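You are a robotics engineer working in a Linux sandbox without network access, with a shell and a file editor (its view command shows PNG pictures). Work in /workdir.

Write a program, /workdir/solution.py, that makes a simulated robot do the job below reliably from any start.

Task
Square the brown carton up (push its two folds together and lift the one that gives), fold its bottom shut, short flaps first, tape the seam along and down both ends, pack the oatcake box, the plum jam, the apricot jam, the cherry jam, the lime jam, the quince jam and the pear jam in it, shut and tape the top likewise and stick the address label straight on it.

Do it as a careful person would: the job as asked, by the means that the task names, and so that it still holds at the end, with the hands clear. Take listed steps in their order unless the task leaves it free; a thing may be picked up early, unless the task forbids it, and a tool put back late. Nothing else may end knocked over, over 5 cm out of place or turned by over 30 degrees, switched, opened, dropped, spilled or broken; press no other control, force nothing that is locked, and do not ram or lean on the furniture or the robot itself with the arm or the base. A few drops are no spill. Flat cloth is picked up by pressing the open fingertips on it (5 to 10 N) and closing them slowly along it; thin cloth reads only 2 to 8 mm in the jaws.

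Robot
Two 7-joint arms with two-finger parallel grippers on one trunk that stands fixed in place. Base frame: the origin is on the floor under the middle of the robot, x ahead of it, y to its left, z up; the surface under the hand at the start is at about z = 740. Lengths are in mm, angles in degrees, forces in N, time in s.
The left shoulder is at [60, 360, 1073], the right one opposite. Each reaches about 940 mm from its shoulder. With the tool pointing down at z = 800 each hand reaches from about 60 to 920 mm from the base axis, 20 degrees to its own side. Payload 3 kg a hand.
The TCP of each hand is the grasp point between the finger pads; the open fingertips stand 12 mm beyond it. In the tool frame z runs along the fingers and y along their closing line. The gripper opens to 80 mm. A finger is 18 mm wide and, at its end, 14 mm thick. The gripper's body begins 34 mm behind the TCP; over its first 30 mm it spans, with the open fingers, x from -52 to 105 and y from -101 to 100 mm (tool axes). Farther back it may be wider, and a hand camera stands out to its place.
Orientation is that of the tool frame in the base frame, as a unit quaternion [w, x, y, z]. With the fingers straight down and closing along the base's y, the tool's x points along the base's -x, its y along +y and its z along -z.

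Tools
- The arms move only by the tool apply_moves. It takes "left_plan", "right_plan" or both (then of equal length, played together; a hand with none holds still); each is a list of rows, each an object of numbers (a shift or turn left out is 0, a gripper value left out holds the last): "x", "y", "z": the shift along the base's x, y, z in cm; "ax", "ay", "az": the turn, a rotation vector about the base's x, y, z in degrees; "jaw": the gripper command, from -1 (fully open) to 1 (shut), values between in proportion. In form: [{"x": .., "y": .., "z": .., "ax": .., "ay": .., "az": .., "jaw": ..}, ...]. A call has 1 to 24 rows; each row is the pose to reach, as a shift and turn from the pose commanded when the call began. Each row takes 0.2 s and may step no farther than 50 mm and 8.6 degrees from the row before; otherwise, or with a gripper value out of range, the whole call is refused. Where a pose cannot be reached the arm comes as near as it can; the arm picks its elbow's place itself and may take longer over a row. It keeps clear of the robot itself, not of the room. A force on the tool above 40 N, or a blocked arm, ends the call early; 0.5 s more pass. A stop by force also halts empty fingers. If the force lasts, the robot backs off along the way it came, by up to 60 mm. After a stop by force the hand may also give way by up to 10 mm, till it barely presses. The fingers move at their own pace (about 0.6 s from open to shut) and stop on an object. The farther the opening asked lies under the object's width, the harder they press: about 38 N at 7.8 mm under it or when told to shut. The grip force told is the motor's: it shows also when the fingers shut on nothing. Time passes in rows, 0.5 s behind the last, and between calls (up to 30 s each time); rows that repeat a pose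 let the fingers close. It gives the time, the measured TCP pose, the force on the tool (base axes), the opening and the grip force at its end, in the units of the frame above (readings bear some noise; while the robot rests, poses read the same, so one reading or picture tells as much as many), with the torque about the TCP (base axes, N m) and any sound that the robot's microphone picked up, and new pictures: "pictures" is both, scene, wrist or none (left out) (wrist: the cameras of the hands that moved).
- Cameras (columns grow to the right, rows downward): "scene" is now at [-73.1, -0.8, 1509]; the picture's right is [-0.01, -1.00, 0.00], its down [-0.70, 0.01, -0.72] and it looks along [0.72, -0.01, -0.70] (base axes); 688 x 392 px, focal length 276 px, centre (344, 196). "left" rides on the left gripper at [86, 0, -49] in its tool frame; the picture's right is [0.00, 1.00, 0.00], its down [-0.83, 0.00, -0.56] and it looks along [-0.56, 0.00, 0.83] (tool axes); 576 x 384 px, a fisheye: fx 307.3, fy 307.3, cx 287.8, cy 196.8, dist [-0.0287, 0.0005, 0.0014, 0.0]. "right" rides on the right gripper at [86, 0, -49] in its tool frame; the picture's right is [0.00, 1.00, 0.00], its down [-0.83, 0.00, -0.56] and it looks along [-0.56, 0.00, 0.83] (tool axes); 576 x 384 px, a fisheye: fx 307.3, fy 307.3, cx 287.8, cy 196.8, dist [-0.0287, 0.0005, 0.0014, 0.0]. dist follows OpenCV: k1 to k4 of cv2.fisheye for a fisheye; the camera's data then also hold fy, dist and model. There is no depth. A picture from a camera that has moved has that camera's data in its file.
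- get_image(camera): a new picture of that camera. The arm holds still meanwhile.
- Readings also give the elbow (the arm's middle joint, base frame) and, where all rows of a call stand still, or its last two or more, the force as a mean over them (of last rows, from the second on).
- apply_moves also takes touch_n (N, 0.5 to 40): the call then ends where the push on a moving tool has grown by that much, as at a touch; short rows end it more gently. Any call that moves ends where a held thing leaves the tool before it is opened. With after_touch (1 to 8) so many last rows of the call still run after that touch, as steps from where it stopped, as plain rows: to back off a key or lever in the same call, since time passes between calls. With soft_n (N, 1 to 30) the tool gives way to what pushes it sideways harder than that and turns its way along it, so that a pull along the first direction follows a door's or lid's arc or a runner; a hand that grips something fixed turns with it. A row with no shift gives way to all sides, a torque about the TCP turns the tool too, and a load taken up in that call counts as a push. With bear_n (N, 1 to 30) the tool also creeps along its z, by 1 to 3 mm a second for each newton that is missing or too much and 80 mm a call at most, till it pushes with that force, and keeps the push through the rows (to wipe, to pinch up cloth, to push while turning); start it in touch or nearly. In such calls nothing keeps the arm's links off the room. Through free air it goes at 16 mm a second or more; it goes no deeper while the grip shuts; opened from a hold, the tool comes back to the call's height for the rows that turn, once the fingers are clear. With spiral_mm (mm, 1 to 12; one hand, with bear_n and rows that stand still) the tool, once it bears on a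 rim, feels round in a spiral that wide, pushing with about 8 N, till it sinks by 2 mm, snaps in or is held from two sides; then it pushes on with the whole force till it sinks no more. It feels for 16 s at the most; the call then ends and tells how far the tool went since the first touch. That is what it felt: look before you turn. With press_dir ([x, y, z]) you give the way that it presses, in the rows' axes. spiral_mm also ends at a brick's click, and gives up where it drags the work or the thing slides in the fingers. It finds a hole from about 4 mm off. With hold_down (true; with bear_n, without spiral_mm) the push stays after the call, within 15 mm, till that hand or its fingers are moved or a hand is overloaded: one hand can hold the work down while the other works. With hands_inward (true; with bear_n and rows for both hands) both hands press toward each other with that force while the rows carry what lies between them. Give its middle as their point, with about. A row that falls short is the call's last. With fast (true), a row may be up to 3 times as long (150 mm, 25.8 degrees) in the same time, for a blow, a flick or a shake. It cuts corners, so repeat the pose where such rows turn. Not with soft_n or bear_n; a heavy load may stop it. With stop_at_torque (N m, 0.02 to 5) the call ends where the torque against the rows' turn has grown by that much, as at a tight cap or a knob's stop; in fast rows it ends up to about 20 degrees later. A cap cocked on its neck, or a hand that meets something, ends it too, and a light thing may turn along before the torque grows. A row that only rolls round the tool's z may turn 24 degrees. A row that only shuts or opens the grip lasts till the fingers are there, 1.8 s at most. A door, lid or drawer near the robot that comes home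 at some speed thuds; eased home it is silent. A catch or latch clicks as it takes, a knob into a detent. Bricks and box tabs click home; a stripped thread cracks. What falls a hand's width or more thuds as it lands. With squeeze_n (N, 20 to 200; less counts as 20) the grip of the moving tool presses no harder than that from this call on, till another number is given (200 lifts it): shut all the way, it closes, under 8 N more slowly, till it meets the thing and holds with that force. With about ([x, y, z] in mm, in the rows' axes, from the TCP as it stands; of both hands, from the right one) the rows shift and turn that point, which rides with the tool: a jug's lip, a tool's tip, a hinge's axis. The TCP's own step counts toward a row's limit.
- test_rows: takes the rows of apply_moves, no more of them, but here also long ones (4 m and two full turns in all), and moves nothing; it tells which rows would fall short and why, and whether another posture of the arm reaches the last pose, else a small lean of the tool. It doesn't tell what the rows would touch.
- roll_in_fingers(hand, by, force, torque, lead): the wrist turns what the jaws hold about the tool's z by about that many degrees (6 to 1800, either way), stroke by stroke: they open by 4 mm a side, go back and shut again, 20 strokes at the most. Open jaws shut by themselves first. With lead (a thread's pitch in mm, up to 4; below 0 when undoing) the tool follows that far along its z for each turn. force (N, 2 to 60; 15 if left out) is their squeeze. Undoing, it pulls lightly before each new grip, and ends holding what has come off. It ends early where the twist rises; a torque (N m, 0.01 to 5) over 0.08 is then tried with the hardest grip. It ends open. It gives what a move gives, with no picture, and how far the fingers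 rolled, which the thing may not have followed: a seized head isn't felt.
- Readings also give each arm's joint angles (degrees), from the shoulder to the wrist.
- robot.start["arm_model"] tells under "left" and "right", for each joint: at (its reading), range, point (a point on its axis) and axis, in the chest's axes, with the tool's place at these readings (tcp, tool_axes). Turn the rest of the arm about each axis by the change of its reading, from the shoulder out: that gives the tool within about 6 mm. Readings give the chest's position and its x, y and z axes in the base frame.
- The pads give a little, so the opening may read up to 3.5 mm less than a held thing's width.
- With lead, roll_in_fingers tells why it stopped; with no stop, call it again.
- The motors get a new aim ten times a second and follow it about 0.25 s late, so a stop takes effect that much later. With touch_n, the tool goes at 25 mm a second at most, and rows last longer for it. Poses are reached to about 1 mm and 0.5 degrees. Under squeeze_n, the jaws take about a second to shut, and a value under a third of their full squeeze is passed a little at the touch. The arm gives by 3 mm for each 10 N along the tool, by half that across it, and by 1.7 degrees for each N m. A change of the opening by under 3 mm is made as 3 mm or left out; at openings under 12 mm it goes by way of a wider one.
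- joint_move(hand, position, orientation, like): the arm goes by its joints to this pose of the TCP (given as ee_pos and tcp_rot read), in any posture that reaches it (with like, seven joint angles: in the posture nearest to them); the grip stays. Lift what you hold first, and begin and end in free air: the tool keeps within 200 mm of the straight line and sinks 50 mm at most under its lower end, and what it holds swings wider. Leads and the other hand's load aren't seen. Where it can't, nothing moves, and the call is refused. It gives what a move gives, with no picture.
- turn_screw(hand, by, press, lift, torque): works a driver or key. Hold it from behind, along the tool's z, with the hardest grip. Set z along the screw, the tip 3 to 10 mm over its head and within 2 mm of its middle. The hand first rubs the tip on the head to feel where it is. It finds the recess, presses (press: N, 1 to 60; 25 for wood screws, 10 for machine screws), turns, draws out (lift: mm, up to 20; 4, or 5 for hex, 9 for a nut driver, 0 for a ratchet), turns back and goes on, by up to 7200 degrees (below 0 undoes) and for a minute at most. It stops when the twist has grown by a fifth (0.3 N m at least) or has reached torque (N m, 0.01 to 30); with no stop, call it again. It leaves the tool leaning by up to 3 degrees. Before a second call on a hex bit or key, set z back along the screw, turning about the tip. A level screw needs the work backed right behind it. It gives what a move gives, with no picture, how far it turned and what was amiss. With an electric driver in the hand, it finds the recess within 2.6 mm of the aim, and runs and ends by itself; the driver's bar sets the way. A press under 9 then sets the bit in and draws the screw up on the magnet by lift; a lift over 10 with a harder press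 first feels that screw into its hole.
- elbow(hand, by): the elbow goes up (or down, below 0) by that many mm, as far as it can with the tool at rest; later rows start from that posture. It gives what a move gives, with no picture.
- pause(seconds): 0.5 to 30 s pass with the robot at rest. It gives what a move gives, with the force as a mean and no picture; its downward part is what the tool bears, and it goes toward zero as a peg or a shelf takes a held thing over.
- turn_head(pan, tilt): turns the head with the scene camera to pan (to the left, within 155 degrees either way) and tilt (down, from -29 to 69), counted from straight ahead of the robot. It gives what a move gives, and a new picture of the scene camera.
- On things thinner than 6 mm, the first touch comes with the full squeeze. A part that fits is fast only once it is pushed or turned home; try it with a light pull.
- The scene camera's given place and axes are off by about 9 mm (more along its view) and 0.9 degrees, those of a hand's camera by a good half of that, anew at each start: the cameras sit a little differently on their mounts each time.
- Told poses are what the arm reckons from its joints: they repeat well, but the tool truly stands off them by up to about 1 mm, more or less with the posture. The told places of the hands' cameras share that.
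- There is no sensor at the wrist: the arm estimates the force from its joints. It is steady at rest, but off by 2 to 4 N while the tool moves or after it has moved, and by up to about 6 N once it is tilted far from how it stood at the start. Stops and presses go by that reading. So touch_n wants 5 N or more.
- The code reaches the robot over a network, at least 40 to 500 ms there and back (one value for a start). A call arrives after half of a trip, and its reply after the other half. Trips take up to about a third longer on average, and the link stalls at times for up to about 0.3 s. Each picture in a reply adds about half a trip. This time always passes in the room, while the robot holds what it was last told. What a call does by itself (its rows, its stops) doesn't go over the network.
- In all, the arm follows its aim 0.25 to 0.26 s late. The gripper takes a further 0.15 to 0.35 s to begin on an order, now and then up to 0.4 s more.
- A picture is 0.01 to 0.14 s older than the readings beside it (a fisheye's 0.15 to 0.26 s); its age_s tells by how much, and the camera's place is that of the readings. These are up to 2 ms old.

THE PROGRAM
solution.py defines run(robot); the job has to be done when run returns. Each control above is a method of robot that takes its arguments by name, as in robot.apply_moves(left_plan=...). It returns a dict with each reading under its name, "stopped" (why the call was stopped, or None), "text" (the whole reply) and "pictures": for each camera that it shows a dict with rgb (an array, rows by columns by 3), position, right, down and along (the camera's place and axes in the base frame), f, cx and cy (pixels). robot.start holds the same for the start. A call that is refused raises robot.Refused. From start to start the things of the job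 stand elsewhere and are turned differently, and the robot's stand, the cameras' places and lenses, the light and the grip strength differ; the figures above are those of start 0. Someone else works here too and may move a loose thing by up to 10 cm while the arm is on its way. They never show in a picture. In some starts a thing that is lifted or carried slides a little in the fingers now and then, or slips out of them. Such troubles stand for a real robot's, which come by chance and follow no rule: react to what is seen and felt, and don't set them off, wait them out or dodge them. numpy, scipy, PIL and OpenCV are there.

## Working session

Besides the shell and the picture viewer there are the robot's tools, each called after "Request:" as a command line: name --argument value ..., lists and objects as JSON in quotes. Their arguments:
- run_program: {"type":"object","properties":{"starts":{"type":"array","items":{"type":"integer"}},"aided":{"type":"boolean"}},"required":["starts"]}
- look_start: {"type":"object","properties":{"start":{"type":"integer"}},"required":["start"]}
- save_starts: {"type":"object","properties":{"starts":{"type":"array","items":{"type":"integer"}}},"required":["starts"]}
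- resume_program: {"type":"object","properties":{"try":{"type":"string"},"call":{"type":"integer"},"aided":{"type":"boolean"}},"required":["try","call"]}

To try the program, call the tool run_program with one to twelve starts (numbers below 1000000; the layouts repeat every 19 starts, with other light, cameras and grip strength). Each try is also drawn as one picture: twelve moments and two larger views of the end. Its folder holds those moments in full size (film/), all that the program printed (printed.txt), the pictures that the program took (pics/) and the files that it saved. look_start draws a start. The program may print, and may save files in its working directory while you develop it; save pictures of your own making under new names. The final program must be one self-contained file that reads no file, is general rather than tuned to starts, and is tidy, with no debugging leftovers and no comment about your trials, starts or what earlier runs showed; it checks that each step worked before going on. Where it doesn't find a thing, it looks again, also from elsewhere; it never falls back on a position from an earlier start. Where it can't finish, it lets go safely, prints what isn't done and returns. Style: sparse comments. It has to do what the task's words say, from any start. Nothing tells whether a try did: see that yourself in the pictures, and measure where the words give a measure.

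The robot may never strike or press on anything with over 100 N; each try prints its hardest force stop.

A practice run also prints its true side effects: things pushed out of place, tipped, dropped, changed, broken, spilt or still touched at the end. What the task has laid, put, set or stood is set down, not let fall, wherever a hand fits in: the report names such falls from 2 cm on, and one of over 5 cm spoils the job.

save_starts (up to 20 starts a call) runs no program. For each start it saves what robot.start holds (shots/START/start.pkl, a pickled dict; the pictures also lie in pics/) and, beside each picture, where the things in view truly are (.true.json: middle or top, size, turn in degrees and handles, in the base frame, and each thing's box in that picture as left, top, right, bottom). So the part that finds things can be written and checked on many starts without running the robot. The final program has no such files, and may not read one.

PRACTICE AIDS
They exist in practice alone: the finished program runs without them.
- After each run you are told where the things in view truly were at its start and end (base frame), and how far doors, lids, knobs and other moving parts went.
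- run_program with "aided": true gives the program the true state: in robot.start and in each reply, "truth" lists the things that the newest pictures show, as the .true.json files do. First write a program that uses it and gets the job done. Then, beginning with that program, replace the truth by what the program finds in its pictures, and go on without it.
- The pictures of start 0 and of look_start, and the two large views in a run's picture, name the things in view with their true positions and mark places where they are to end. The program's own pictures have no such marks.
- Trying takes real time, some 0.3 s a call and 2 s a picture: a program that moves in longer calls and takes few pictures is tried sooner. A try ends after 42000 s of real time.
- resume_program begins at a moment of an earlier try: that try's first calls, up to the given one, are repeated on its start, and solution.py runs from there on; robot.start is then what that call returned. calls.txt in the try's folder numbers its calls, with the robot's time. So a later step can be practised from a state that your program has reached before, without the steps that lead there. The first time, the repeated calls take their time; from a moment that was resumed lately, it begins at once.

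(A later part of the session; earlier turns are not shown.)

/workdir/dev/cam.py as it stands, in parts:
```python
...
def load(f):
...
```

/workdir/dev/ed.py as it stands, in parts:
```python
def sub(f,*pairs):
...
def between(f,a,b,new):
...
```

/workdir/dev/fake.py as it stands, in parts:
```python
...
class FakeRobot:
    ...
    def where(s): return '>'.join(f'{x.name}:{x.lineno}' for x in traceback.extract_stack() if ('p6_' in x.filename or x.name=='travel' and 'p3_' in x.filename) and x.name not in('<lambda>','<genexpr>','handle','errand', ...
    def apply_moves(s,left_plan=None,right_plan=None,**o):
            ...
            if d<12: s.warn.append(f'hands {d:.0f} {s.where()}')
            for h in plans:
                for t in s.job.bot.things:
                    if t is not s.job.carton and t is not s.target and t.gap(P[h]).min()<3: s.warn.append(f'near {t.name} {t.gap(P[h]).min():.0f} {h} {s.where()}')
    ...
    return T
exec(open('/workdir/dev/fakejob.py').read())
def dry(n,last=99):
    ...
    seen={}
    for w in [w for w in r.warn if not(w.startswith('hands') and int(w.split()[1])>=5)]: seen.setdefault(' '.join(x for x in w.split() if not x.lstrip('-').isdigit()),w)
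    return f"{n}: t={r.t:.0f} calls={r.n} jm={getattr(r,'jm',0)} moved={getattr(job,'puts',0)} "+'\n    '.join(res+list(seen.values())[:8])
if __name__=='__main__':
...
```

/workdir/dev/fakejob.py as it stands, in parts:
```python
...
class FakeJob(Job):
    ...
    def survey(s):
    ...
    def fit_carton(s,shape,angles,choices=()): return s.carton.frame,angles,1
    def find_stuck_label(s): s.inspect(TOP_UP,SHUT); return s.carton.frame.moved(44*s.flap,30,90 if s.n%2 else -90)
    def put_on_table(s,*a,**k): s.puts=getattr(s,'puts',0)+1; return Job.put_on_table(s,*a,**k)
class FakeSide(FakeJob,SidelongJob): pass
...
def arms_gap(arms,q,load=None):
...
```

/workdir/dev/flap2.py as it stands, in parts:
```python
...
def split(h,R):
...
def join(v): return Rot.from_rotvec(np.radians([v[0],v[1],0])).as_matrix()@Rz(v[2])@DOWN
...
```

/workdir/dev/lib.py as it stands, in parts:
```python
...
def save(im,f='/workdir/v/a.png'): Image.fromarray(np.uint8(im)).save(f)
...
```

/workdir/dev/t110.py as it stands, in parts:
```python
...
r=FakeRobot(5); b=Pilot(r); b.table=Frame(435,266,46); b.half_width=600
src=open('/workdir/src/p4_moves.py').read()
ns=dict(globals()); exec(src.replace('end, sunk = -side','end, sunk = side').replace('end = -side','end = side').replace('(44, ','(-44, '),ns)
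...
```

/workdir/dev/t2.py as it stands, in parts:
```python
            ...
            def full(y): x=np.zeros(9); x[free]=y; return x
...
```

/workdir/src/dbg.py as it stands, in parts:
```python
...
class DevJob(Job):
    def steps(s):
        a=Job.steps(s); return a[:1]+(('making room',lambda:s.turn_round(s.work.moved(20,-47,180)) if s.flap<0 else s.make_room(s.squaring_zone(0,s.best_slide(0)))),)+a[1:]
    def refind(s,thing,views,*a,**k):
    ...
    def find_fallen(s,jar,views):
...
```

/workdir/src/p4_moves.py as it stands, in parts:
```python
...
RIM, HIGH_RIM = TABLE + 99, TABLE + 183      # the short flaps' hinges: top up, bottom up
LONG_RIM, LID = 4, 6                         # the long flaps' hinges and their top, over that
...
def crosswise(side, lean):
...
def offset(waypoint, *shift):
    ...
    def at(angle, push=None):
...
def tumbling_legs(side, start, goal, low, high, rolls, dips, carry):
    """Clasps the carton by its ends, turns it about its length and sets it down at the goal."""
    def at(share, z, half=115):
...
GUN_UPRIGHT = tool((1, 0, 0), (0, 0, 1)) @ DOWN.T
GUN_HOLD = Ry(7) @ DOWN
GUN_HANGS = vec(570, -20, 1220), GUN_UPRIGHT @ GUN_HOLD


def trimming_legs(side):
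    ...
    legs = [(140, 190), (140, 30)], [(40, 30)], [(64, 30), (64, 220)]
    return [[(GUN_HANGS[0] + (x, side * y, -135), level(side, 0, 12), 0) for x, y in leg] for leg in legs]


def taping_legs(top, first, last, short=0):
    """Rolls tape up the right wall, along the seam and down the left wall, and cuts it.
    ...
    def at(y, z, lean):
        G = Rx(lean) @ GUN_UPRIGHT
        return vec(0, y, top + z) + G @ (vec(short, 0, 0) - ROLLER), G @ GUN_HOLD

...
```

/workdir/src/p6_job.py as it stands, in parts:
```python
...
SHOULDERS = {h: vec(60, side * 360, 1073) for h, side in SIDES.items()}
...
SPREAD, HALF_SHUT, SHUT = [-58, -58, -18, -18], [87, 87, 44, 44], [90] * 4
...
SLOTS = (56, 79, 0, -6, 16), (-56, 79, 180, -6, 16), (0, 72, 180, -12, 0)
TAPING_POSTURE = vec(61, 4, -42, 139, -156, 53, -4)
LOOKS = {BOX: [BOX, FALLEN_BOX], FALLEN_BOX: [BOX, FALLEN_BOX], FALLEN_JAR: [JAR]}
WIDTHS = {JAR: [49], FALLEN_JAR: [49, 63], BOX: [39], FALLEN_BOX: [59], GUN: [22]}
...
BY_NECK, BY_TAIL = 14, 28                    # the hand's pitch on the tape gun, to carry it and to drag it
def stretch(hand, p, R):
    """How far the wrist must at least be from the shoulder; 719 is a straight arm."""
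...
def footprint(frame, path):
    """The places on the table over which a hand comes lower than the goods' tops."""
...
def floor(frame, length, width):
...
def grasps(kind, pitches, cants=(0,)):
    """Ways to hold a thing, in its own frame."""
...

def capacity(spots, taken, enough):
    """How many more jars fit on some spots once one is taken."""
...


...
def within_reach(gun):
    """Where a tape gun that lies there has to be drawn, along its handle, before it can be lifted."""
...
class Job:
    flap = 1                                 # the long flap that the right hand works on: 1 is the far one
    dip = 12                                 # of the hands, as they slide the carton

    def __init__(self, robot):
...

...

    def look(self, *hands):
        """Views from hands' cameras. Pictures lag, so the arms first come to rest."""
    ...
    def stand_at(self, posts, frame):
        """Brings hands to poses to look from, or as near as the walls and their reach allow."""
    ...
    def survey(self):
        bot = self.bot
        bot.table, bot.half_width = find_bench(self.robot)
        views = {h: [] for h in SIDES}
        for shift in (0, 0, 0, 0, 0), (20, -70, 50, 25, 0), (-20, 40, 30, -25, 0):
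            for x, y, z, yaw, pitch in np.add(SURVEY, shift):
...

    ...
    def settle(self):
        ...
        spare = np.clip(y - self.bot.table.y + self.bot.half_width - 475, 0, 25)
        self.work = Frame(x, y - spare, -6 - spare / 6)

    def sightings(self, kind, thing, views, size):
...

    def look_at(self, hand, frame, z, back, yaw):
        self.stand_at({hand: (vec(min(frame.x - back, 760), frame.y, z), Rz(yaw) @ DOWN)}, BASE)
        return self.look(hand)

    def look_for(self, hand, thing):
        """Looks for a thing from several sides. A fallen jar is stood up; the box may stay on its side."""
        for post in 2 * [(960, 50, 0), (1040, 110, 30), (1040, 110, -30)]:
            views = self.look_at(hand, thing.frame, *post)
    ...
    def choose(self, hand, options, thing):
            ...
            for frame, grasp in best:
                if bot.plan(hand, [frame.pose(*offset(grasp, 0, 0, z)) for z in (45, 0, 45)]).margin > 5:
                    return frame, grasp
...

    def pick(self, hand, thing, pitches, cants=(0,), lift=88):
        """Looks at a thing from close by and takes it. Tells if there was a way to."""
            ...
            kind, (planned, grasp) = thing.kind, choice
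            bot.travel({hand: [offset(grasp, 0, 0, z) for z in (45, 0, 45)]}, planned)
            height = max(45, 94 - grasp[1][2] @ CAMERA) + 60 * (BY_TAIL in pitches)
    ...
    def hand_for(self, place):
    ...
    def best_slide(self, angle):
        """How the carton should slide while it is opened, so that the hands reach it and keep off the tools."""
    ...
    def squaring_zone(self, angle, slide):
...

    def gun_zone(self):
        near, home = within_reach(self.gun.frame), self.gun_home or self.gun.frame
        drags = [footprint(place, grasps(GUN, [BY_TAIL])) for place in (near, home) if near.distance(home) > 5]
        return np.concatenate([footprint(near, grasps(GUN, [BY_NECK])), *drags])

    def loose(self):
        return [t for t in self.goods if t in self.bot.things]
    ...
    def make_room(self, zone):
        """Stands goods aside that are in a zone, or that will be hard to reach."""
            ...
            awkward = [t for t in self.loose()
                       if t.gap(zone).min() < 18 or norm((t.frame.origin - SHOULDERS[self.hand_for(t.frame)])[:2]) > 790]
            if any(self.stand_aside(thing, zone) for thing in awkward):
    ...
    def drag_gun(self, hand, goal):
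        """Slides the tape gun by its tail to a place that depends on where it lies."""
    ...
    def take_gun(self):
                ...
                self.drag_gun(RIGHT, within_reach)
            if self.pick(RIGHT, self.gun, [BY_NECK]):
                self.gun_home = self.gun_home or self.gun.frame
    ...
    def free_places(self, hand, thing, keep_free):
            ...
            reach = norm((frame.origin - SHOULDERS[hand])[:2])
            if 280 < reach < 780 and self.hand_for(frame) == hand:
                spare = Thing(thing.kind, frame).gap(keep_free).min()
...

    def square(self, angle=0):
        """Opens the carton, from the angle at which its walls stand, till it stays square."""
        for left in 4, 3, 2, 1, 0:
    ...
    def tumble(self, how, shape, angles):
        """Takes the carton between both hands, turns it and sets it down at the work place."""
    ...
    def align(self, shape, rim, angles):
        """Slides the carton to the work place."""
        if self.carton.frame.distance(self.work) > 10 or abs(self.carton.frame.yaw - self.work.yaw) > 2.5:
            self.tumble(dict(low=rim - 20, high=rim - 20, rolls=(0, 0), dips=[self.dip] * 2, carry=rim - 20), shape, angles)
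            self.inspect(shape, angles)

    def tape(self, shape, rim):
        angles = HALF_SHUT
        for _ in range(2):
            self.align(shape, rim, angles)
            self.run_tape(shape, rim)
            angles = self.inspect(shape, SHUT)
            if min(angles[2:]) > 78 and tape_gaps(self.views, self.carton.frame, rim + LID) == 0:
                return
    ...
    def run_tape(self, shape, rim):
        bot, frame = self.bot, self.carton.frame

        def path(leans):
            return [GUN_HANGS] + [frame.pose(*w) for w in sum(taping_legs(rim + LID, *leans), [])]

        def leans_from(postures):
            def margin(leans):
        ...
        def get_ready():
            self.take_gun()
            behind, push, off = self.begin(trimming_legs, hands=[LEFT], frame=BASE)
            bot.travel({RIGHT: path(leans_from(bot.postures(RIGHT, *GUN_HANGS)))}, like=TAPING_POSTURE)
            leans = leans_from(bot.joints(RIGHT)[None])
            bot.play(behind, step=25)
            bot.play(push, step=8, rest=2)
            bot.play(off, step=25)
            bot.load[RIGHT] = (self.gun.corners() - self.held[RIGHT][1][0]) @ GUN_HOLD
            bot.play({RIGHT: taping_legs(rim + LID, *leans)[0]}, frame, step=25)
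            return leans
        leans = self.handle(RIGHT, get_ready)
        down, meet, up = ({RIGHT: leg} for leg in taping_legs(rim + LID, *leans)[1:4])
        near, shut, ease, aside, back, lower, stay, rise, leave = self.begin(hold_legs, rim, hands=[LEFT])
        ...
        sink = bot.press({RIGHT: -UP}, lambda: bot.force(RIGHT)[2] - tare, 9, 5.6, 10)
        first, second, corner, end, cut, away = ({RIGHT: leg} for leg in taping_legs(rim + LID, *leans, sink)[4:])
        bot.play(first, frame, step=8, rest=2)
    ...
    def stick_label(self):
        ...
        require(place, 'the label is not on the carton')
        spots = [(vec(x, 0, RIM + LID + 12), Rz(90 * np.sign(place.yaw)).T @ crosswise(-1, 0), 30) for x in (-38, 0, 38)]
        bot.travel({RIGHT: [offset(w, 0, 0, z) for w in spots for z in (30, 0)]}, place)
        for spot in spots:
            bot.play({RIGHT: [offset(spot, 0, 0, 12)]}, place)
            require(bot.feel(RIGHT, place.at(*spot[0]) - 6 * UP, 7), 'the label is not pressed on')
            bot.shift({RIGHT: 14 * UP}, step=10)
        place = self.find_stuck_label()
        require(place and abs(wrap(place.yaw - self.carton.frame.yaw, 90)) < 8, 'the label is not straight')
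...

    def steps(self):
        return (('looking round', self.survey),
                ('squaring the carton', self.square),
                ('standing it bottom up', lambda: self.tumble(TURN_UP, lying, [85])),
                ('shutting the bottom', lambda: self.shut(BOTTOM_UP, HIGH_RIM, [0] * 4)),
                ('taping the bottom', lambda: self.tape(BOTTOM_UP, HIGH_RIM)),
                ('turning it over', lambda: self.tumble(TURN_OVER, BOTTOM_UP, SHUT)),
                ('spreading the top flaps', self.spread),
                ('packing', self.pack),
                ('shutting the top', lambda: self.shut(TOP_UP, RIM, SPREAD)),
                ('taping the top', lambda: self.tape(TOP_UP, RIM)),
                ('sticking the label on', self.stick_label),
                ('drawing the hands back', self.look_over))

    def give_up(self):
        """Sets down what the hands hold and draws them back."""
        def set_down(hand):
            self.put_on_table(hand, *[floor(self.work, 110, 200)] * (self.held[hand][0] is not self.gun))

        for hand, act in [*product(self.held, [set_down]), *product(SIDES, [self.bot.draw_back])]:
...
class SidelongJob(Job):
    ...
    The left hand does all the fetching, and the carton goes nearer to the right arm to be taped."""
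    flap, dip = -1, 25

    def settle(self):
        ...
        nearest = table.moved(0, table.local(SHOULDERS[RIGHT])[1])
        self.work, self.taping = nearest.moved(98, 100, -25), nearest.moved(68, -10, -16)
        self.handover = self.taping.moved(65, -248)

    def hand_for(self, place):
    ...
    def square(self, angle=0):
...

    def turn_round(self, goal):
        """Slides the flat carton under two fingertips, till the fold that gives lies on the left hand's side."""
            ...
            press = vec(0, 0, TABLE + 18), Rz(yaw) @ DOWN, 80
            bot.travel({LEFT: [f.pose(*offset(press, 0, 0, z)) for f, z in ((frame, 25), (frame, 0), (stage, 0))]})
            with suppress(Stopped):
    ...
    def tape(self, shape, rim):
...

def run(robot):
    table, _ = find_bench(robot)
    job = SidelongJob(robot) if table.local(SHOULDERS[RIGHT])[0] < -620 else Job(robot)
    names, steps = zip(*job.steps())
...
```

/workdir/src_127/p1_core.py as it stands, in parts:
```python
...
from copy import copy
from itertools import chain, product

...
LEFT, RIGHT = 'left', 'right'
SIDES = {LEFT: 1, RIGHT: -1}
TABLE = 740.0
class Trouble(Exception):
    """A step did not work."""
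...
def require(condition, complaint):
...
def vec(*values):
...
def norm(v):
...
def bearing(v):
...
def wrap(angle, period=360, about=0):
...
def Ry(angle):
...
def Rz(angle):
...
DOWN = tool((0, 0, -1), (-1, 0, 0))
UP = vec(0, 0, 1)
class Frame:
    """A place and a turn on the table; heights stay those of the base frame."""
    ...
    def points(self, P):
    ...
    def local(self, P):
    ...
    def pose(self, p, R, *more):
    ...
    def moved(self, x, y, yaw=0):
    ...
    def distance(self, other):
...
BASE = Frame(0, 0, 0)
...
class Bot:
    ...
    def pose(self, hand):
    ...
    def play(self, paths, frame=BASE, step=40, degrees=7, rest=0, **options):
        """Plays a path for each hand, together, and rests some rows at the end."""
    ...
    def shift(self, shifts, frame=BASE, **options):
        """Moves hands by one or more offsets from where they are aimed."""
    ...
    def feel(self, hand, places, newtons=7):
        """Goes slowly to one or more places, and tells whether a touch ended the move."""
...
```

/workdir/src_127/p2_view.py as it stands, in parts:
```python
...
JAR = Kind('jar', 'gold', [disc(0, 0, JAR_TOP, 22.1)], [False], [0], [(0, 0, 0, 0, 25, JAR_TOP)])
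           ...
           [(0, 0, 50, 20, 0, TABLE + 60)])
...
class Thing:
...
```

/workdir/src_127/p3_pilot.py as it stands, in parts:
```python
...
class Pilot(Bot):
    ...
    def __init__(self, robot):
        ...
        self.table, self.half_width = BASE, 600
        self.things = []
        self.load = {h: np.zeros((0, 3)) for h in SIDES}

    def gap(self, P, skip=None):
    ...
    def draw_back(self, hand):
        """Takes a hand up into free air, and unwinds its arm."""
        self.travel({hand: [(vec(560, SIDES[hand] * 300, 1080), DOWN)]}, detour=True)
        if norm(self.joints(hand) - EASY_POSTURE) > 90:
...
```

```bash
cd /workdir/dev; sed -n 225,262p ../src/p2_view.py; sed -n '/^class Thing/,/^def /p' ../src/p2_view.py; cat > t118.py <<'E'
from fake import *
r=FakeRobot(5); job=FakeSide(r); r.job=job; job.n=5; job.survey(); b=job.bot
T=b.table; l0=T.local(SHOULDERS[RIGHT])[1]
tail=grasps(GUN,[BY_TAIL])[0]; neck=grasps(GUN,[20])[0]
print('home',stretch(LEFT,*job.gun.frame.pose(*tail)[:2]))
f=T.moved(85,l0,-3); work=T.moved(98,l0+100,-25)
C=Thing(FLAT,f); C.blocks=bounds(BOTTOM_UP(HALF_SHUT))
P=np.concatenate([p+hand_points(w)@R.T for p,R,w in densify(sum(tumbling_legs(-1,work,f,RIM-38,RIM-38,(38,38),(33,33),RIM-38),[]))])
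for x,y,yaw in product((130,150,170),(-430,-450,-470),(-10,-20,-30)):
    g=T.moved(x,y,yaw); near=within_reach(g); G=Thing(GUN,g)
    hp=lambda fr,w:(lambda p,R,o:p+hand_points(o)@R.T)(*fr.pose(*w))
    print((x,y,yaw),'L%.0f R%.0f'%tuple(stretch(h,*g.pose(*tail)[:2]) for h in SIDES),'d%.0f'%near.distance(g),'neck%.0f'%stretch(RIGHT,*near.pose(*neck)[:2]),T.local(near.origin)[:2],'clasp%.0f'%G.gap(P).min(),'carton %.0f %.0f'%(C.gap(hp(near,tail)).min(),C.gap(hp(near,neck)).min()),'wall%.0f'%(615-abs(T.local(g.points(G.corners()))[:,1]).max()))
E
OMP_NUM_THREADS=1 python3 t118.py
```

```text
def plain_top(views, box):
    """Whether the oatcake box shows its top, not a printed side."""
    return overhead(views, 'yellow', box, np.arange(-42, 43, 2), np.arange(-14, 15, 2), BOX.top)[0].mean() > .88


JAR_TOP, LABEL_TOP = TABLE + 64, TABLE + 75
JAR = Kind('jar', 'gold', [disc(0, 0, JAR_TOP, 22.1)], [False], [0], [(0, 0, 0, 0, 25, JAR_TOP)])
LID_ON_EDGE = Kind('lid', 'brass', [arch(23, 33, 23)], [True], range(-180, 180, 6), [])
FALLEN_JAR = Kind('jar', 'solid', [oblong(2, 0, TABLE + 25 + 22 * sin(a), 58, 44 * cos(a), 1) for a in range(-50, 51, 25)],
                  [True] * 5, LID_ON_EDGE.yaws, [(0, 0, 32, 25, 0, TABLE + 50)], least=.56, mark=LID_ON_EDGE)
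BOX = Kind('oatcake box', 'yellow', [oblong(0, 0, TABLE + 60, 100, 40)], [False], range(-90, 90, 5),
           [(0, 0, 50, 20, 0, TABLE + 60)])
FALLEN_BOX = Kind('oatcake box', 'solid', [oblong(0, 0, TABLE + 40, 100, 60)], [False], BOX.yaws,
                  [(0, 0, 50, 30, 0, TABLE + 40)])
LABEL = Kind('label', 'white on black', [oblong(0, 0, LABEL_TOP, 114, 76)], [True], range(-90, 90, 5),
             [(26, 0, 59, 60, 0, LABEL_TOP), (0, 0, 57, 38, 0, LABEL_TOP)], least=.92, within=6)
STUCK_LABEL = Kind('label', 'white', [oblong(0, 0, TABLE + 105, 114, 76)], [True], range(-90, 90, 5), [])
GUN = Kind('tape gun', 'blue', [oblong(-44.4, 0, TABLE + 43.7, 131, 21, 7), disc(79, 27, TABLE + 55, 37)], [False, True],
           range(-180, 180, 5),
           [(-46, 0, 64, 11, 0, TABLE + 45), (79, 26, 0, 0, 55, TABLE + 58), (155, -25, 30, 10, 12, TABLE + 55)])
FLAT = Kind('flat carton', 'brown', [oblong(0, 0, TABLE + 9, 268, 410)], [False], range(-60, 60, 2),
            [(0, 0, 136, 205, 0, TABLE + 14)])


class Thing:
    def __init__(self, kind, frame):
        self.name = kind.name
        self.become(kind, frame)

    def become(self, kind, frame):
        self.kind, self.frame, self.blocks = kind, frame, kind.blocks

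    def corners(self):
        return np.array([(x + i * (length + radius * .85), y + j * (width + radius * .85), z)
                         for x, y, length, width, radius, top in self.blocks
                         for i in (-1, 0, 1) for j in (-1, 0, 1) for z in (TABLE, top)])
class Thing:
    def __init__(self, kind, frame):
        self.name = kind.name
        self.become(kind, frame)

    def become(self, kind, frame):
        self.kind, self.frame, self.blocks = kind, frame, kind.blocks

    def corners(self):
        return np.array([(x + i * (length + radius * .85), y + j * (width + radius * .85), z)
                         for x, y, length, width, radius, top in self.blocks
                         for i in (-1, 0, 1) for j in (-1, 0, 1) for z in (TABLE, top)])

    def gap(self, P):
        Q = self.frame.local(P)
        gap = np.inf
        for x, y, length, width, radius, top in self.blocks:
            beside = np.linalg.norm(np.maximum(abs(Q[..., :2] - (x, y)) - (length, width), 0), axis=-1) - radius
            over = Q[..., 2] - top
            gap = np.minimum(gap, np.where((beside > 0) & (over > 0), np.hypot(beside, over), np.maximum(beside, over)))
        return gap


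def find_table(views):
home 684.0171187081629
(130, -430, -10) L675 R647 d60 neck682 [  70.9 -419.6] clasp9 carton 18 21 wall107
(130, -430, -20) L650 R646 d60 neck681 [  73.6 -409.5] clasp11 carton 0 4 wall76
(130, -430, -30) L630 R649 d60 neck684 [  78. -400.] clasp5 carton 0 0 wall48
(130, -450, -10) L694 R653 d70 neck679 [  61.1 -437.8] clasp8 carton 38 40 wall87
(130, -450, -20) L670 R651 d60 neck687 [  73.6 -429.5] clasp10 carton 9 24 wall56
(130, -450, -30) L649 R655 d70 neck680 [  69.4 -415. ] clasp12 carton 0 7 wall28
(130, -470, -10) L713 R660 d70 neck686 [  61.1 -457.8] clasp8 carton 57 60 wall67
(130, -470, -20) L689 R658 d70 neck684 [  64.2 -446.1] clasp8 carton 26 41 wall36
(130, -470, -30) L668 R660 d70 neck686 [  69.4 -435. ] clasp10 carton 0 27 wall8
(150, -430, -10) L679 R665 d80 neck681 [  71.2 -416.1] clasp16 carton 15 18 wall107
(150, -430, -20) L655 R664 d80 neck680 [  74.8 -402.6] clasp10 carton 0 0 wall76
(150, -430, -30) L636 R668 d80 neck684 [  80.7 -390. ] clasp0 carton 0 0 wall48
(150, -450, -10) L698 R672 d80 neck688 [  71.2 -436.1] clasp11 carton 33 38 wall87
(150, -450, -20) L674 R670 d80 neck686 [  74.8 -422.6] clasp18 carton 2 17 wall56
(150, -450, -30) L654 R673 d90 neck680 [  72.1 -405. ] clasp10 carton 0 0 wall28
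(150, -470, -10) L717 R678 d90 neck685 [  61.4 -454.4] clasp12 carton 53 56 wall67
(150, -470, -20) L693 R676 d90 neck683 [  65.4 -439.2] clasp14 carton 19 34 wall36
(150, -470, -30) L673 R679 d90 neck685 [  72.1 -425. ] clasp18 carton 0 17 wall8
(170, -430, -10) L684 R684 d100 neck680 [  71.5 -412.6] clasp14 carton 12 14 wall107
(170, -430, -20) L661 R683 d100 neck679 [  76.  -395.8] clasp11 carton 0 0 wall76
(170, -430, -30) L641 R687 d100 neck684 [  83.4 -380. ] clasp5 carton 0 0 wall48
(170, -450, -10) L703 R690 d100 neck687 [  71.5 -432.6] clasp29 carton 29 34 wall87
(170, -450, -20) L680 R688 d100 neck685 [  76.  -415.8] clasp17 carton 0 11 wall56
(170, -450, -30) L660 R692 d110 neck680 [  74.7 -395. ] clasp13 carton 0 0 wall28
(170, -470, -10) L722 R697 d110 neck684 [  61.7 -450.9] clasp30 carton 50 53 wall67
(170, -470, -20) L698 R694 d110 neck681 [  66.6 -432.4] clasp32 carton 12 28 wall36
(170, -470, -30) L679 R697 d110 neck685 [  74.7 -415. ] clasp25 carton 0 7 wall8
```

```bash
cd /workdir/dev; cat ed.py; cat > e.py <<'E'
from ed import *
sub('p4_moves.py', '''GUN_HOLD = Ry(7) @ DOWN
GUN_HANGS = vec(570, -20, 1220), GUN_UPRIGHT @ GUN_HOLD
''', '''GUN_HANGS = UP * 1220
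''',
'''(GUN_HANGS[0] + (x, side * y, -135)''', '''(GUN_HANGS + (x, side * y, -135)''',
'def taping_legs(top, first, last, short=0):', 'def taping_legs(top, hold, first, last, short=0):',
'G @ GUN_HOLD', 'G @ hold')
sub('p3_pilot.py', '''        self.things = []
''', '''        self.things = []
        self.home = {h: vec(560, side * 300, 1080) for h, side in SIDES.items()}
''', "[(vec(560, SIDES[hand] * 300, 1080), DOWN)]", "[(self.home[hand], DOWN)]")
sub('p6_job.py', '''TAPING_POSTURE = vec(61, 4, -42, 139, -156, 53, -4)
''', '',
'''    dip = 12                                 # of the hands, as they slide the carton
''', '''    sliding = 20, 0, 12                      # how the hands slide the carton: depth under its rim, roll and dip
    gun_pitch, gun_hold = BY_NECK, Ry(7) @ DOWN
    taping_posture = vec(61, 4, -42, 139, -156, 53, -4)
''',
'''        self.work = Frame(x, y - spare, -6 - spare / 6)
''', '''        self.work, self.hang = Frame(x, y - spare, -6 - spare / 6), Frame(570, -20, 0)
''',
"if self.pick(RIGHT, self.gun, [BY_NECK]):", "if self.pick(RIGHT, self.gun, [self.gun_pitch]):",
'''            self.tumble(dict(low=rim - 20, high=rim - 20, rolls=(0, 0), dips=[self.dip] * 2, carry=rim - 20), shape, angles)
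''', '''            z, (depth, roll, dip) = rim - self.sliding[0], self.sliding
            self.tumble(dict(low=z, high=z, rolls=(roll, roll), dips=(dip, dip), carry=z), shape, angles)
''',
'''        bot, frame = self.bot, self.carton.frame

        def path(leans):
            return [GUN_HANGS] + [frame.pose(*w) for w in sum(taping_legs(rim + LID, *leans), [])]
''', '''        bot, frame = self.bot, self.carton.frame
        legs, hanging = partial(taping_legs, rim + LID, self.gun_hold), self.hang.pose(GUN_HANGS, GUN_UPRIGHT @ self.gun_hold)

        def path(leans):
            return [hanging] + [frame.pose(*w) for w in sum(legs(*leans), [])]
''',
'''hands=[LEFT], frame=BASE)
            bot.travel({RIGHT: path(leans_from(bot.postures(RIGHT, *GUN_HANGS)))}, like=TAPING_POSTURE)''',
'''hands=[LEFT], frame=self.hang)
            bot.travel({RIGHT: path(leans_from(bot.postures(RIGHT, *hanging)))}, like=self.taping_posture)''',
'''            bot.play(behind, step=25)
            bot.play(push, step=8, rest=2)
            bot.play(off, step=25)
''', '''            bot.play(behind, self.hang, step=25)
            bot.play(push, self.hang, step=8, rest=2)
            bot.play(off, self.hang, step=25)
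''',
'@ GUN_HOLD', '@ self.gun_hold',
'taping_legs(rim + LID, *leans)[0]', 'legs(*leans)[0]',
'taping_legs(rim + LID, *leans)[1:4]', 'legs(*leans)[1:4]',
'taping_legs(rim + LID, *leans, sink)[4:]', 'legs(*leans, sink)[4:]',
'''    flap, dip = -1, 25
''', '''    flap, sliding = -1, (37, 36, 33)
    gun_pitch, gun_hold = 20, Ry(-20) @ DOWN
    taping_posture = None
''',
'''nearest.moved(68, -10, -16)
        self.handover = self.taping.moved(65, -248)
''', '''nearest.moved(85, 0, -3)
        self.handover, self.hang = nearest.moved(170, -291, -12), self.taping.moved(-40, -120)
        self.bot.home[RIGHT] = nearest.at(-280, -100, 1080)
''',
'''    def gun_zone(self):
        """The tape gun's lane, with the carton's place beside it."""
        places = self.handover, self.gun_home or self.gun.frame
        ends = [np.r_[footprint(f, grasps(GUN, [BY_TAIL, BY_NECK])), floor(f.moved(40, 20), 150, 62)] for f in places]
        return np.concatenate([*np.linspace(*ends, 8), floor(self.taping, 95, 130)])
''', '''    def pick(self, hand, *args, **options):
        if hand == LEFT:
            self.bot.draw_back(RIGHT)
        return super().pick(hand, *args, **options)

    def gun_zone(self):
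        """The tape gun's lane, with the carton's place beside it."""
        places = within_reach(self.handover), self.handover, self.gun_home or self.gun.frame
        near, *ends = [np.r_[footprint(f, grasps(GUN, [BY_TAIL, BY_NECK])), floor(f.moved(40, 20), 150, 62)] for f in places]
        return np.concatenate([near, *np.linspace(*ends, 8), floor(self.taping, 95, 130)])
''',
'''            bot.travel({LEFT: [f.pose(*offset(press''', '''            bot.draw_back(RIGHT)
            bot.travel({LEFT: [f.pose(*offset(press''')
sub('p6_job.py', '''            z, (depth, roll, dip) = rim - self.sliding[0], self.sliding
            self.tumble(dict(low=z, high=z, rolls=(roll, roll), dips=(dip, dip), carry=z), shape, angles)
''', '''            depth, roll, dip = self.sliding
            z = rim - depth
            self.tumble(dict(low=z, high=z, rolls=(roll, roll), dips=(dip, dip), carry=z), shape, angles)
''')
sub('p1_core.py', 'from itertools import', 'from functools import partial\nfrom itertools import')
s=open('/workdir/dev/fake.py').read()
s=s.replace("            for h in plans:\n                for t in","            g=arms_gap(s.arms,{h:s.q[h][0] for h in SIDES},s.job.bot.load[RIGHT]) if os.environ.get('A') else (99,)\n            if g[0]<0 and g[1:]!=(7,7): s.warn.append(f'arms {g[0]:.0f} seg{g[1]}{g[2]} {s.where()}')\n            for h in plans:\n                for t in")
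s=s.replace("seen.setdefault(' '.join(x for x in w.split() if not x.lstrip('-').isdigit()),w)","k=' '.join(x for x in w.split() if not x.lstrip('-').isdigit()); num=lambda w:next((int(x) for x in w.split() if x.lstrip('-').isdigit()),0)*(-1 if w.startswith('miss') else 1); seen[k]=min(seen.get(k,w),w,key=num)").replace("list(seen.values())[:8]","list(seen.values())[:int(os.environ.get('N',8))]")
open('/workdir/dev/fake.py','w').write(s)
E
python3 e.py; A=1 N=40 OMP_NUM_THREADS=1 python3 fake.py 5 0
```

```text
def sub(f,*pairs):
    p='/workdir/src/'+f; s=open(p).read()
    for a,b in zip(pairs[::2],pairs[1::2]):
        assert s.count(a)==1,(f,s.count(a),a[:80]); s=s.replace(a,b)
    open(p,'w').write(s)
def between(f,a,b,new):
    p='/workdir/src/'+f; s=open(p).read(); assert s.count(a)==1,(f,s.count(a),a); i=s.index(a); j=s.index(b,i+1) if b else len(s)
    open(p,'w').write(s[:i]+new+s[j:])
5: t=1711 calls=640 jm=27 moved=7 FAIL sticking the label on stick_label:768>travel:50 no safe way for the arm
      right plan -243 from [ 431.2 -119.6 1080. ] q [ 21.  -18.9  11.2 137.2   4.1  61.5  29.6] entry [511.7 268.  927. ] room 72 n=62 best -243 [ 54.7  51.7  -0.7  60.7   0.6  67.6 -57. ] ((-42, 'slack3'), 6, 11) of 7 miss 11
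    links -13 flat carton4 left tape:861>drag_gun:450
    elbow tape:864>tape:614>run_tape:672
    links -2 flat carton5 left tape:868>drag_gun:450
    links -2 flat carton5 left tape:868>drag_gun:450>let_go:278
    links -2 flat carton5 left tape:868>drag_gun:450>let_go:281
    miss 20 left pack:700>stow:705>fetch:435>pick:824>pick:242>take:259
    miss 58 left pack:700>stow:714>put:266>travel:143
0: t=1109 calls=403 jm=8 moved=6 arms -8 seg33 tape:614>run_tape:667
    arms -6 seg33 tape:614>run_tape:668
```

```bash
cd /workdir/dev; cat > e.py <<'E'
from ed import *
between('p6_job.py','    def square(self, angle=0):\n        if not angle:','    def turn_round','''    def steps(self):
        first, *others, last = super().steps()
        return (first, ('bringing the tape gun near', self.hand_gun_over), ('turning the flat carton', self.turn_round), *others,
                ('putting the tape gun back', lambda: self.bring_gun(self.gun_place)), last)

    def hand_gun_over(self):
        self.bring_gun(self.handover)
        self.gun_place, self.gun_home = self.gun_home or self.gun.frame, self.handover

    def bring_gun(self, place):
        for _ in range(4):
            self.look_for(LEFT, self.gun)
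            if self.gun.frame.moved(45, 0).distance(place.moved(45, 0)) < 25:
                return
            self.make_room(np.concatenate(np.linspace(gun_floor(self.gun.frame), gun_floor(place), 8)))
            self.drag_gun(LEFT, lambda _: place)
        raise Trouble('the tape gun does not come along')

''')
between('p6_job.py','''    def tape(self, shape, rim):
        self.make_room(self.gun_zone())''','\n\ndef run(','''    def tape(self, shape, rim):
        self.bring_gun(self.handover)
        usual, self.work = self.work, self.taping
        super().tape(shape, rim)
        self.work = usual
        self.align(shape, rim, SHUT)
''')
between('p6_job.py','''    def gun_zone(self):
        """The tape gun's lane''','    def steps(self):\n        first','''    def look_at(self, hand, *post):
        if hand == LEFT:
            self.bot.draw_back(RIGHT)
        return super().look_at(hand, *post)

    def gun_zone(self):
        return np.concatenate([gun_floor(within_reach(self.handover)), gun_floor(self.handover), floor(self.taping, 95, 130)])

''')
sub('p6_job.py','''    def turn_round(self, goal):''','''    def turn_round(self):''',
'''        bot = self.bot
        for _ in range(9):
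            frame = self.carton.frame
''','''        bot, goal = self.bot, self.work.moved(20, -47, 180)
        for _ in range(9):
            frame = self.carton.frame
''',
'''def capacity(''','''def gun_floor(frame):
    """The places on the table that the tape gun and a hand on it take up."""
    return np.r_[footprint(frame, grasps(GUN, [BY_TAIL, BY_NECK])), floor(frame.moved(40, 20), 150, 62)]


def capacity(''',
'''        spots = [(vec(x, 0, RIM + LID + 12), Rz(90 * np.sign(place.yaw)).T @ crosswise(-1, 0), 30) for x in (-38, 0, 38)]
        bot.travel({RIGHT: [offset(w, 0, 0, z) for w in spots for z in (30, 0)]}, place)
        for spot in spots:
            bot.play({RIGHT: [offset(spot, 0, 0, 12)]}, place)
            require(bot.feel(RIGHT, place.at(*spot[0]) - 6 * UP, 7), 'the label is not pressed on')
            bot.shift({RIGHT: 14 * UP}, step=10)
''','''        hand = self.hand_for(self.work)
        spots = [(vec(x, 0, RIM + LID + 12), Rz(90 * np.sign(place.yaw)).T @ crosswise(SIDES[hand], 0), 30) for x in (-38, 0, 38)]
        bot.travel({hand: [offset(w, 0, 0, z) for w in spots for z in (30, 0)]}, place)
        for spot in spots:
            bot.play({hand: [offset(spot, 0, 0, 12)]}, place)
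            require(bot.feel(hand, place.at(*spot[0]) - 6 * UP, 7), 'the label is not pressed on')
            bot.shift({hand: 14 * UP}, step=10)
''')
sub('dbg.py',"""        a=Job.steps(s); return a[:1]+(('making room',lambda:s.turn_round(s.work.moved(20,-47,180)) if s.flap<0 else s.make_room(s.squaring_zone(0,s.best_slide(0)))),)+a[1:]""",
"""        a=super().steps(); return a if s.flap<0 else a[:1]+(('making room',lambda:s.make_room(s.squaring_zone(0,s.best_slide(0)))),)+a[1:]""")
s=open('/workdir/dev/fakejob.py').read()
s=s.replace("return s.carton.frame.moved(44*s.flap,30,90 if s.n%2 else -90)","f=s.carton.frame.moved(44*s.flap,30); return Frame(f.x,f.y,wrap(f.yaw)+(90 if s.n%2 else -90))")
s=s.replace("    def find_stuck_label","    def find_fallen(s,*a): return False\n    def find_stuck_label")
open('/workdir/dev/fakejob.py','w').write(s)
E
python3 e.py; A=1 N=40 OMP_NUM_THREADS=1 python3 fake.py 5 0
```

```text
5: t=152 calls=61 jm=4 moved=2 FAIL turning the flat carton turn_round:867>make_room:423><genexpr>:423>stand_aside:415>handle:332>errand:412><genexpr>:412>pick:830>pick:233>choose:55>choose:226>draw_back:168>travel:51 no safe way for the arm
      left plan -15 from [760.   71.5 960. ] q [-123.4  -64.   115.5   63.9   55.2   81.1    1.4] entry [ 560.  300. 1080.] room 157 n=95 best 143 [ 46.2 -10.  -37.8 126.2  -6.9  61.9  12.1] ((143, 'slack3'), 0, 0) of 2 miss 0
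    arms -1 seg37 hand_gun_over:846>bring_gun:851>look_for:184>look_at:835>look_at:178>stand_at:109>travel:145
0: t=1109 calls=403 jm=8 moved=6 arms -8 seg33 tape:619>run_tape:672
    arms -6 seg33 tape:619>run_tape:673
```

```bash
cd /workdir/dev; V=1 N=40 OMP_NUM_THREADS=1 python3 fake.py 5
```

```text
5: t=152 calls=61 jm=4 moved=2 FAIL turning the flat carton turn_round:867>make_room:423><genexpr>:423>stand_aside:415>handle:332>errand:412><genexpr>:412>pick:830>pick:233>choose:55>choose:226>draw_back:168>travel2:70>travel:51 no safe way for the arm
      left plan -15 from [760.   71.5 960. ] q [-123.4  -64.   115.5   63.9   55.2   81.1    1.4] entry [ 560.  300. 1080.] room 157 n=95 best 143 [ 46.2 -10.  -37.8 126.2  -6.9  61.9  12.1] ((143, 'slack3'), 0, 0) of 2 miss 0
l arc stand_at:109 15->20 [  2. -46. -16. 161. -13.  65.  -4.] 15
l JM  stand_at:109 -14->40 [ -6. -39. -31. 148. -32.  73. -63.] [ -69.  -22.   25.  150.   11.   43. -177.]
l JM  stand_aside:415>put_on_table:297>put:271 -87->9 [-15.  45.  42.  93. -35.  56.  39.] [-133.  -56.   75.  170.   69.   59. -135.]
l arc om:423>stand_aside:415>pick:830>pick:237 -138->34 [-132.  -54.   74.  170.   67.   57. -134.] 29
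l arc stand_aside:415>put_on_table:297>put:271 -82->33 [-121.  -78.  109.   61.   75.   65.  -20.] 29
l arc bring_gun:854>make_room:426>stand_at:109 3->22 [-139.  -48.   78.  160.   78.   63. -127.] [-116.  -82.   58.  150.   58.   98.  -45.]
l JM  g_gun:855>drag_gun:455>pick:830>pick:237 -65->24 [-116.  -82.   58.  150.   58.   98.  -45.] [-129.  -83.  111.   65.   60.   50.   30.]
l JM  d_aside:415>pick:830>pick:233>choose:226 -30->-15 [-123.  -64.  115.   64.   55.   81.    1.] [-94.  29. 109. 125. -30.  68.  30.]
```

```bash
cd /workdir/dev; cat > t119.py <<'E'
from fake import *
r=FakeRobot(5); job=FakeSide(r); r.job=job; job.n=5; job.survey(); b=job.bot; T=b.table
def plot(P=None):
    xs,ys=np.arange(560,-300,-1.5),np.arange(660,-660,-1.5); L=np.dstack([*np.meshgrid(xs,ys,indexing='ij'),np.full((len(xs),len(ys)),TABLE)]); G=T.points(L)
    im=np.full(G.shape,255,np.uint8); im[(L[...,0]>0)&(abs(L[...,1])<600)]=(200,230,200)
    for t in b.things: im[t.gap(G)<=0]={JAR:(200,150,0),BOX:(255,255,0),GUN:(0,0,255),LABEL:(0,0,0),FLAT:(170,120,80)}[t.kind]
    for h,d in ((LEFT,280),(LEFT,340),(LEFT,780),(RIGHT,800)): im[abs(np.linalg.norm((G-SHOULDERS[h])[...,:2],axis=2)-d)<1.5]=(0,150,0)
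    for p in [] if P is None else T.local(P): cv2.circle(im,(int((660-p[1])/1.5),int((560-p[0])/1.5)),1,(255,0,0),-1)
    return im
ims=[]
mr=job.make_room
def spy(z):
    n=getattr(job,'puts',0); a=plot(z)
    try: mr(z)
    finally:
        if getattr(job,'puts',0)>n or sys.exc_info()[0]: ims.append(np.hstack([a,plot(z)]))
job.make_room=spy
try:
    for n,s in job.steps()[1:9]: s()
except Exception as e: print(e)
save(np.vstack(ims))
E
OMP_NUM_THREADS=1 python3 t119.py
```

```text
no safe way for the arm
      left plan -15 from [760.   71.5 960. ] q [-123.4  -64.   115.5   63.9   55.2   81.1    1.4] entry [ 560.  300. 1080.] room 157 n=95 best 143 [ 46.2 -10.  -37.8 126.2  -6.9  61.9  12.1] ((143, 'slack3'), 0, 0) of 2 miss 0
```

View /workdir/v/a.png

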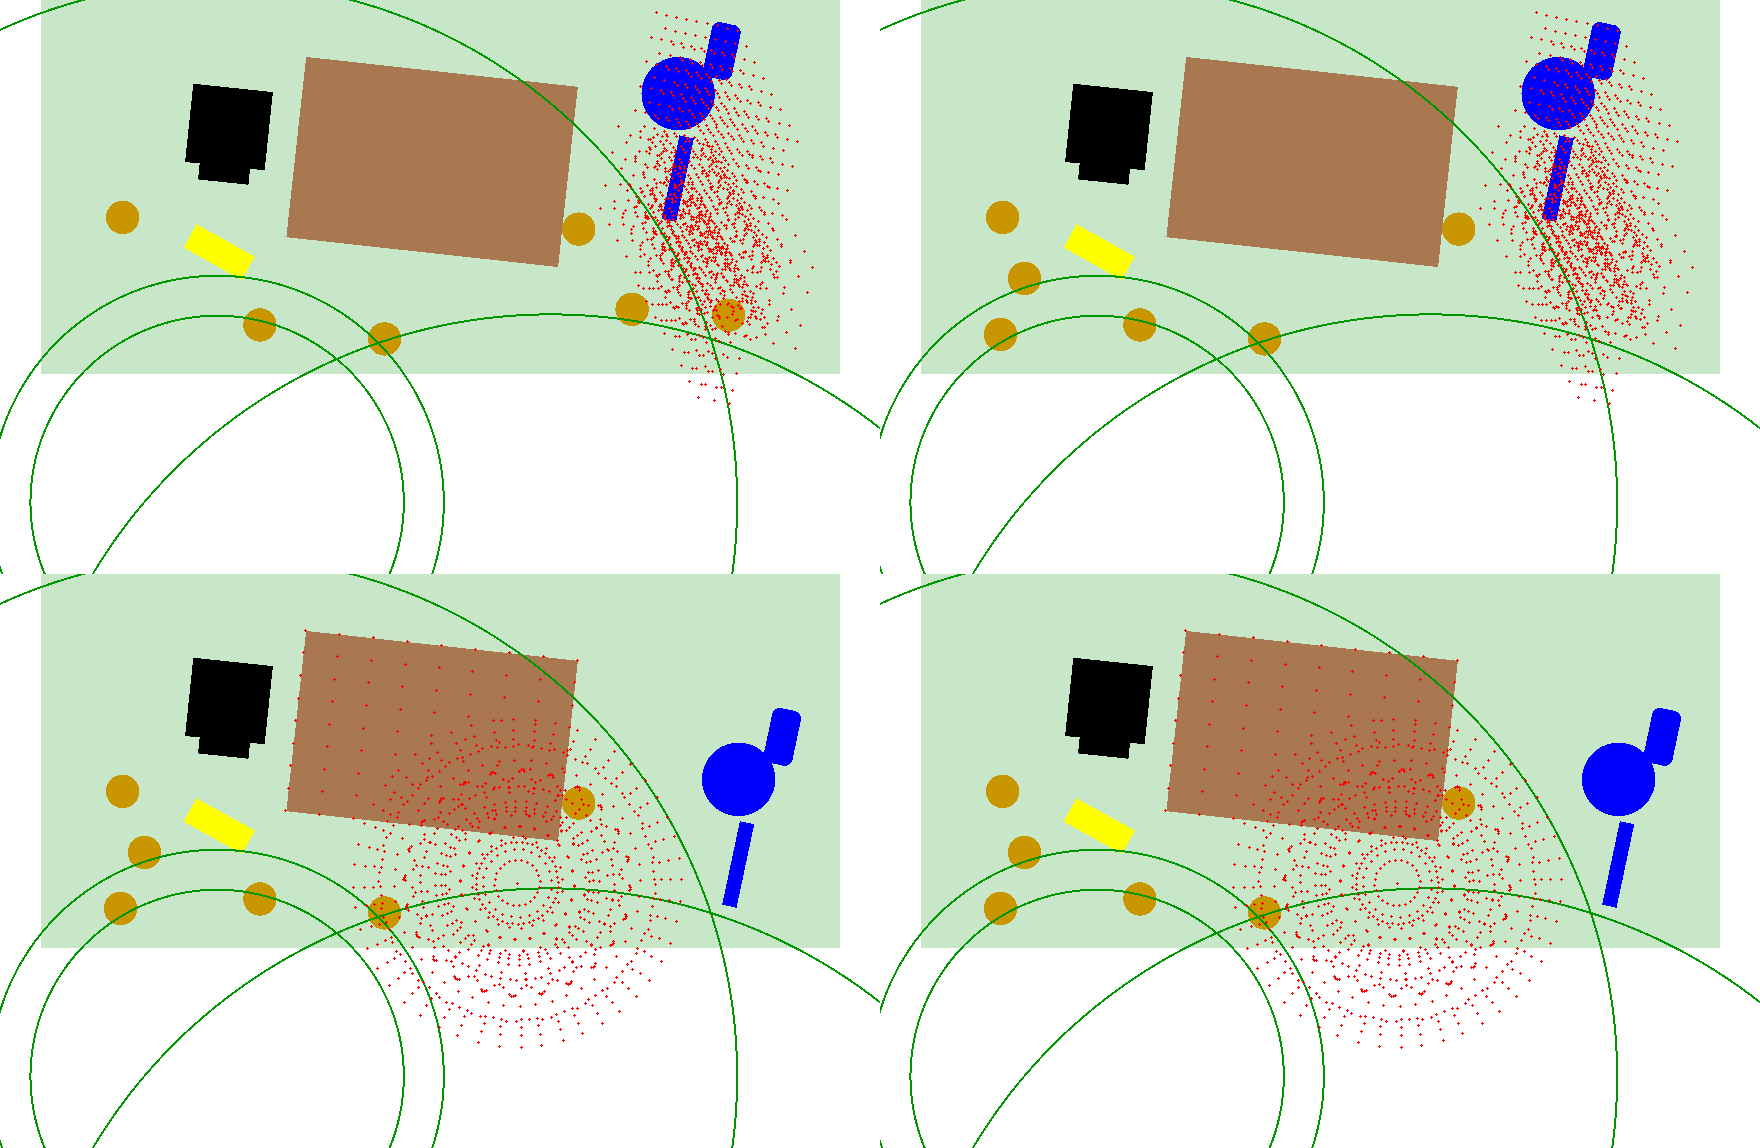

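```bash
cd /workdir/dev; cat > e.py <<'E'
from ed import *
sub('p6_job.py',"if 280 < reach < 780 and","if 350 < reach < 780 and",
"""                       if t.gap(zone).min() < 18 or norm((t.frame.origin - SHOULDERS[self.hand_for(t.frame)])[:2]) > 790]""",
"""                       if t.gap(zone).min() < 18 or not 330 < norm((t.frame.origin - SHOULDERS[self.hand_for(t.frame)])[:2]) < 790]""",
"if bot.plan(hand, [frame.pose(*offset(grasp, 0, 0, z)) for z in (45, 0, 45)]).margin > 5:","if bot.plan(hand, [frame.pose(*offset(grasp, 0, 0, z)) for z in (45, 0, 88)]).margin > 5:",
"bot.travel({hand: [offset(grasp, 0, 0, z) for z in (45, 0, 45)]}, planned)","bot.travel({hand: [offset(grasp, 0, 0, z) for z in (45, 0, 88)]}, planned)")
between('p6_job.py','    def look_at(self, hand, *post):','    def gun_zone(self):\n        return np.concatenate([gun_floor','''    def look_at(self, hand, frame, z, back, yaw):
        if hand == LEFT:
            self.bot.draw_back(RIGHT)
        self.stand_at({hand: (vec(-back, 0, z), Rz(yaw) @ DOWN)}, Frame(frame.x, frame.y, bearing(frame.origin - SHOULDERS[hand])))
        return self.look(hand)

''')
E
python3 e.py; V=1 A=1 N=40 OMP_NUM_THREADS=1 python3 fake.py 5
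```

```text
5: t=1677 calls=632 jm=24 moved=8 
l arc stand_at:109 15->20 [  2. -46. -16. 161. -13.  65.  -4.] 15
l JM  stand_at:109 -14->40 [ -6. -39. -31. 148. -32.  73. -63.] [ -69.  -22.   25.  150.   11.   43. -177.]
l JM  stand_aside:415>put_on_table:297>put:271 2->18 [-15.  45.  42.  93. -35.  56.  38.] [-70.  25.  12. 109.  -7.  46. -69.]
l JM  bring_gun:855>make_room:426>stand_at:109 -61->28 [ -63.  -15.   40.  164.   52.   29. -104.] [-45. -37.   5. 156.   3.  60.   3.]
l arc om:423>stand_aside:415>pick:830>pick:237 -389->27 [ -7.  56.  46.  62. -38.  75.  15.] [-31.  -4.  33. 165.   6.  18. -25.]
l arc stand_aside:415>put_on_table:297>put:271 3->20 [-35. -15.  39. 164.  20.  29. -34.] 15
l JM  urn_round:868>make_room:426>stand_at:109 -18->46 [-69.   4.  13. 145.  -2.  31. -98.] [-40. -37.  -0. 156.  -0.  60.   6.]
l arc tumble:565 1->1 [ 30. -22. -55. 140.  -5.  54. -89.] 29
l arc shut:591>inspect:196>stand_at:109 20->41 [ -6.  -6. -33. 137.  55. 101.  88.] 29
l JM  e:618>align:613>inspect:196>stand_at:109 21->22 [ 43. -34. -42. 155. 136.   9. -26.] [ -6. -35.  -4. 150.  11.  57. -61.]
l arc :884>tape:619>run_tape:653>get_ready:643 -31->53 [ -6. -35.  -4. 150.  11.  57. -61.] 29
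r arc :884>tape:619>run_tape:653>get_ready:644 -181->10 [ 12.  58.  22.  70. -24.  36.   3.] [ -28.   45.   80.   94.  -96.   18. -125.]
l arc tape:884>tape:619>run_tape:655 43->43 [  1. -15.  -7. 149. 107.  54.  43.] 29
r JM  tumble:565 0->52 [-17.  65.  83.  79. -53.  80. -51.] [ -18.   67.   69.   91.   27.   46. -106.]
l arc pack:705>stow:719>put:271 20->27 [-33. -13. -39. 161. -21.  35. -27.] [-59. -14.  60. 136.  -1.  45.  22.]
l arc 705>stow:710>fetch:440>pick:830>pick:237 12->36 [-60. -21.  37. 143.  15.  55. -13.] [-49.  22. -13. 126.   8.  39.  -2.]
l JM  pack:705>stow:719>put:271 17->31 [-42.  36.  23.  97. -16.  57.  13.] [  71.   -6.  -57.  130.   10.   56. -152.]
l arc pack:705>stow:719>put:271 -1->7 [  8.  16. -61. 137.  12.  47. -36.] [  68.  -21.  -55.  136.  -23.   42. -129.]
l JM  shut:591>inspect:196>stand_at:109 -4->42 [ 20. -22. -41. 143. -17.  56.  12.] [ 28. -27. -53. 143.  -9.  55. -85.]
l arc shut:591>inspect:196>stand_at:109 20->42 [ 27. -13. -43. 146.   4.  43.   2.] [ 28. -27. -53. 143.  -9.  55. -85.]
l arc shut:591>inspect:196>stand_at:109 8->40 [ 16.   8. -55. 138.  59. 102.  75.] 29
r arc e_gun:461>drag_gun:455>pick:830>pick:237 14->42 [  1.  49.  42.  62. -16.  81. -98.] [  2.  70.  42.  62. -52.  35.  14.]
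l arc :884>tape:619>run_tape:653>get_ready:643 -31->53 [  8. -32. -17. 158.   3.  45. -57.] 29
r arc :884>tape:619>run_tape:653>get_ready:644 -175->12 [ -0.  65.  42.  68. -49.  43.  13.] [ -28.   48.   79.   95. -106.   18. -117.]
l arc tape:884>tape:619>run_tape:655 24->26 [ 19. -16. -24. 149. 106.  50.  42.] 29
r JM  >return_gun:474>put_on_table:297>put:271 0->29 [ -22.   67.   84.   91. -128.   30. -124.] [-10.  79.  66.  66. -76.  55.  20.]
r arc tape:886>align:612>tumble:565 0->25 [-11.  72.  86.  59. -59.  95. -84.] [-6. 75. 60. 56.  8. 66. 44.]
l JM  stick_label:766>peel_label:732 -92->0 [  4. -19. -30. 143.   6.  54. -97.] [  56.   32.  -90.  154.  139.   28. -205.]
l JM  stick_label:768>lay_label:752 -5->-5 [  72.   25. -108.  152.  126.   18. -198.] [  54.  -21.  -53.  152.   50.   33. -199.]
l JM  stick_label:768>lay_label:752>travel:143 -69->19 [  72.   25. -108.  152.  126.   18. -198.] [ 85. -27. -70. 125. -28.  67.  28.]
l arc stand_at:109 7->53 [ 16.  50. -16.  60.  13.  71.  -5.] [-25. -38. -15. 156. -10.  61.  15.]
```

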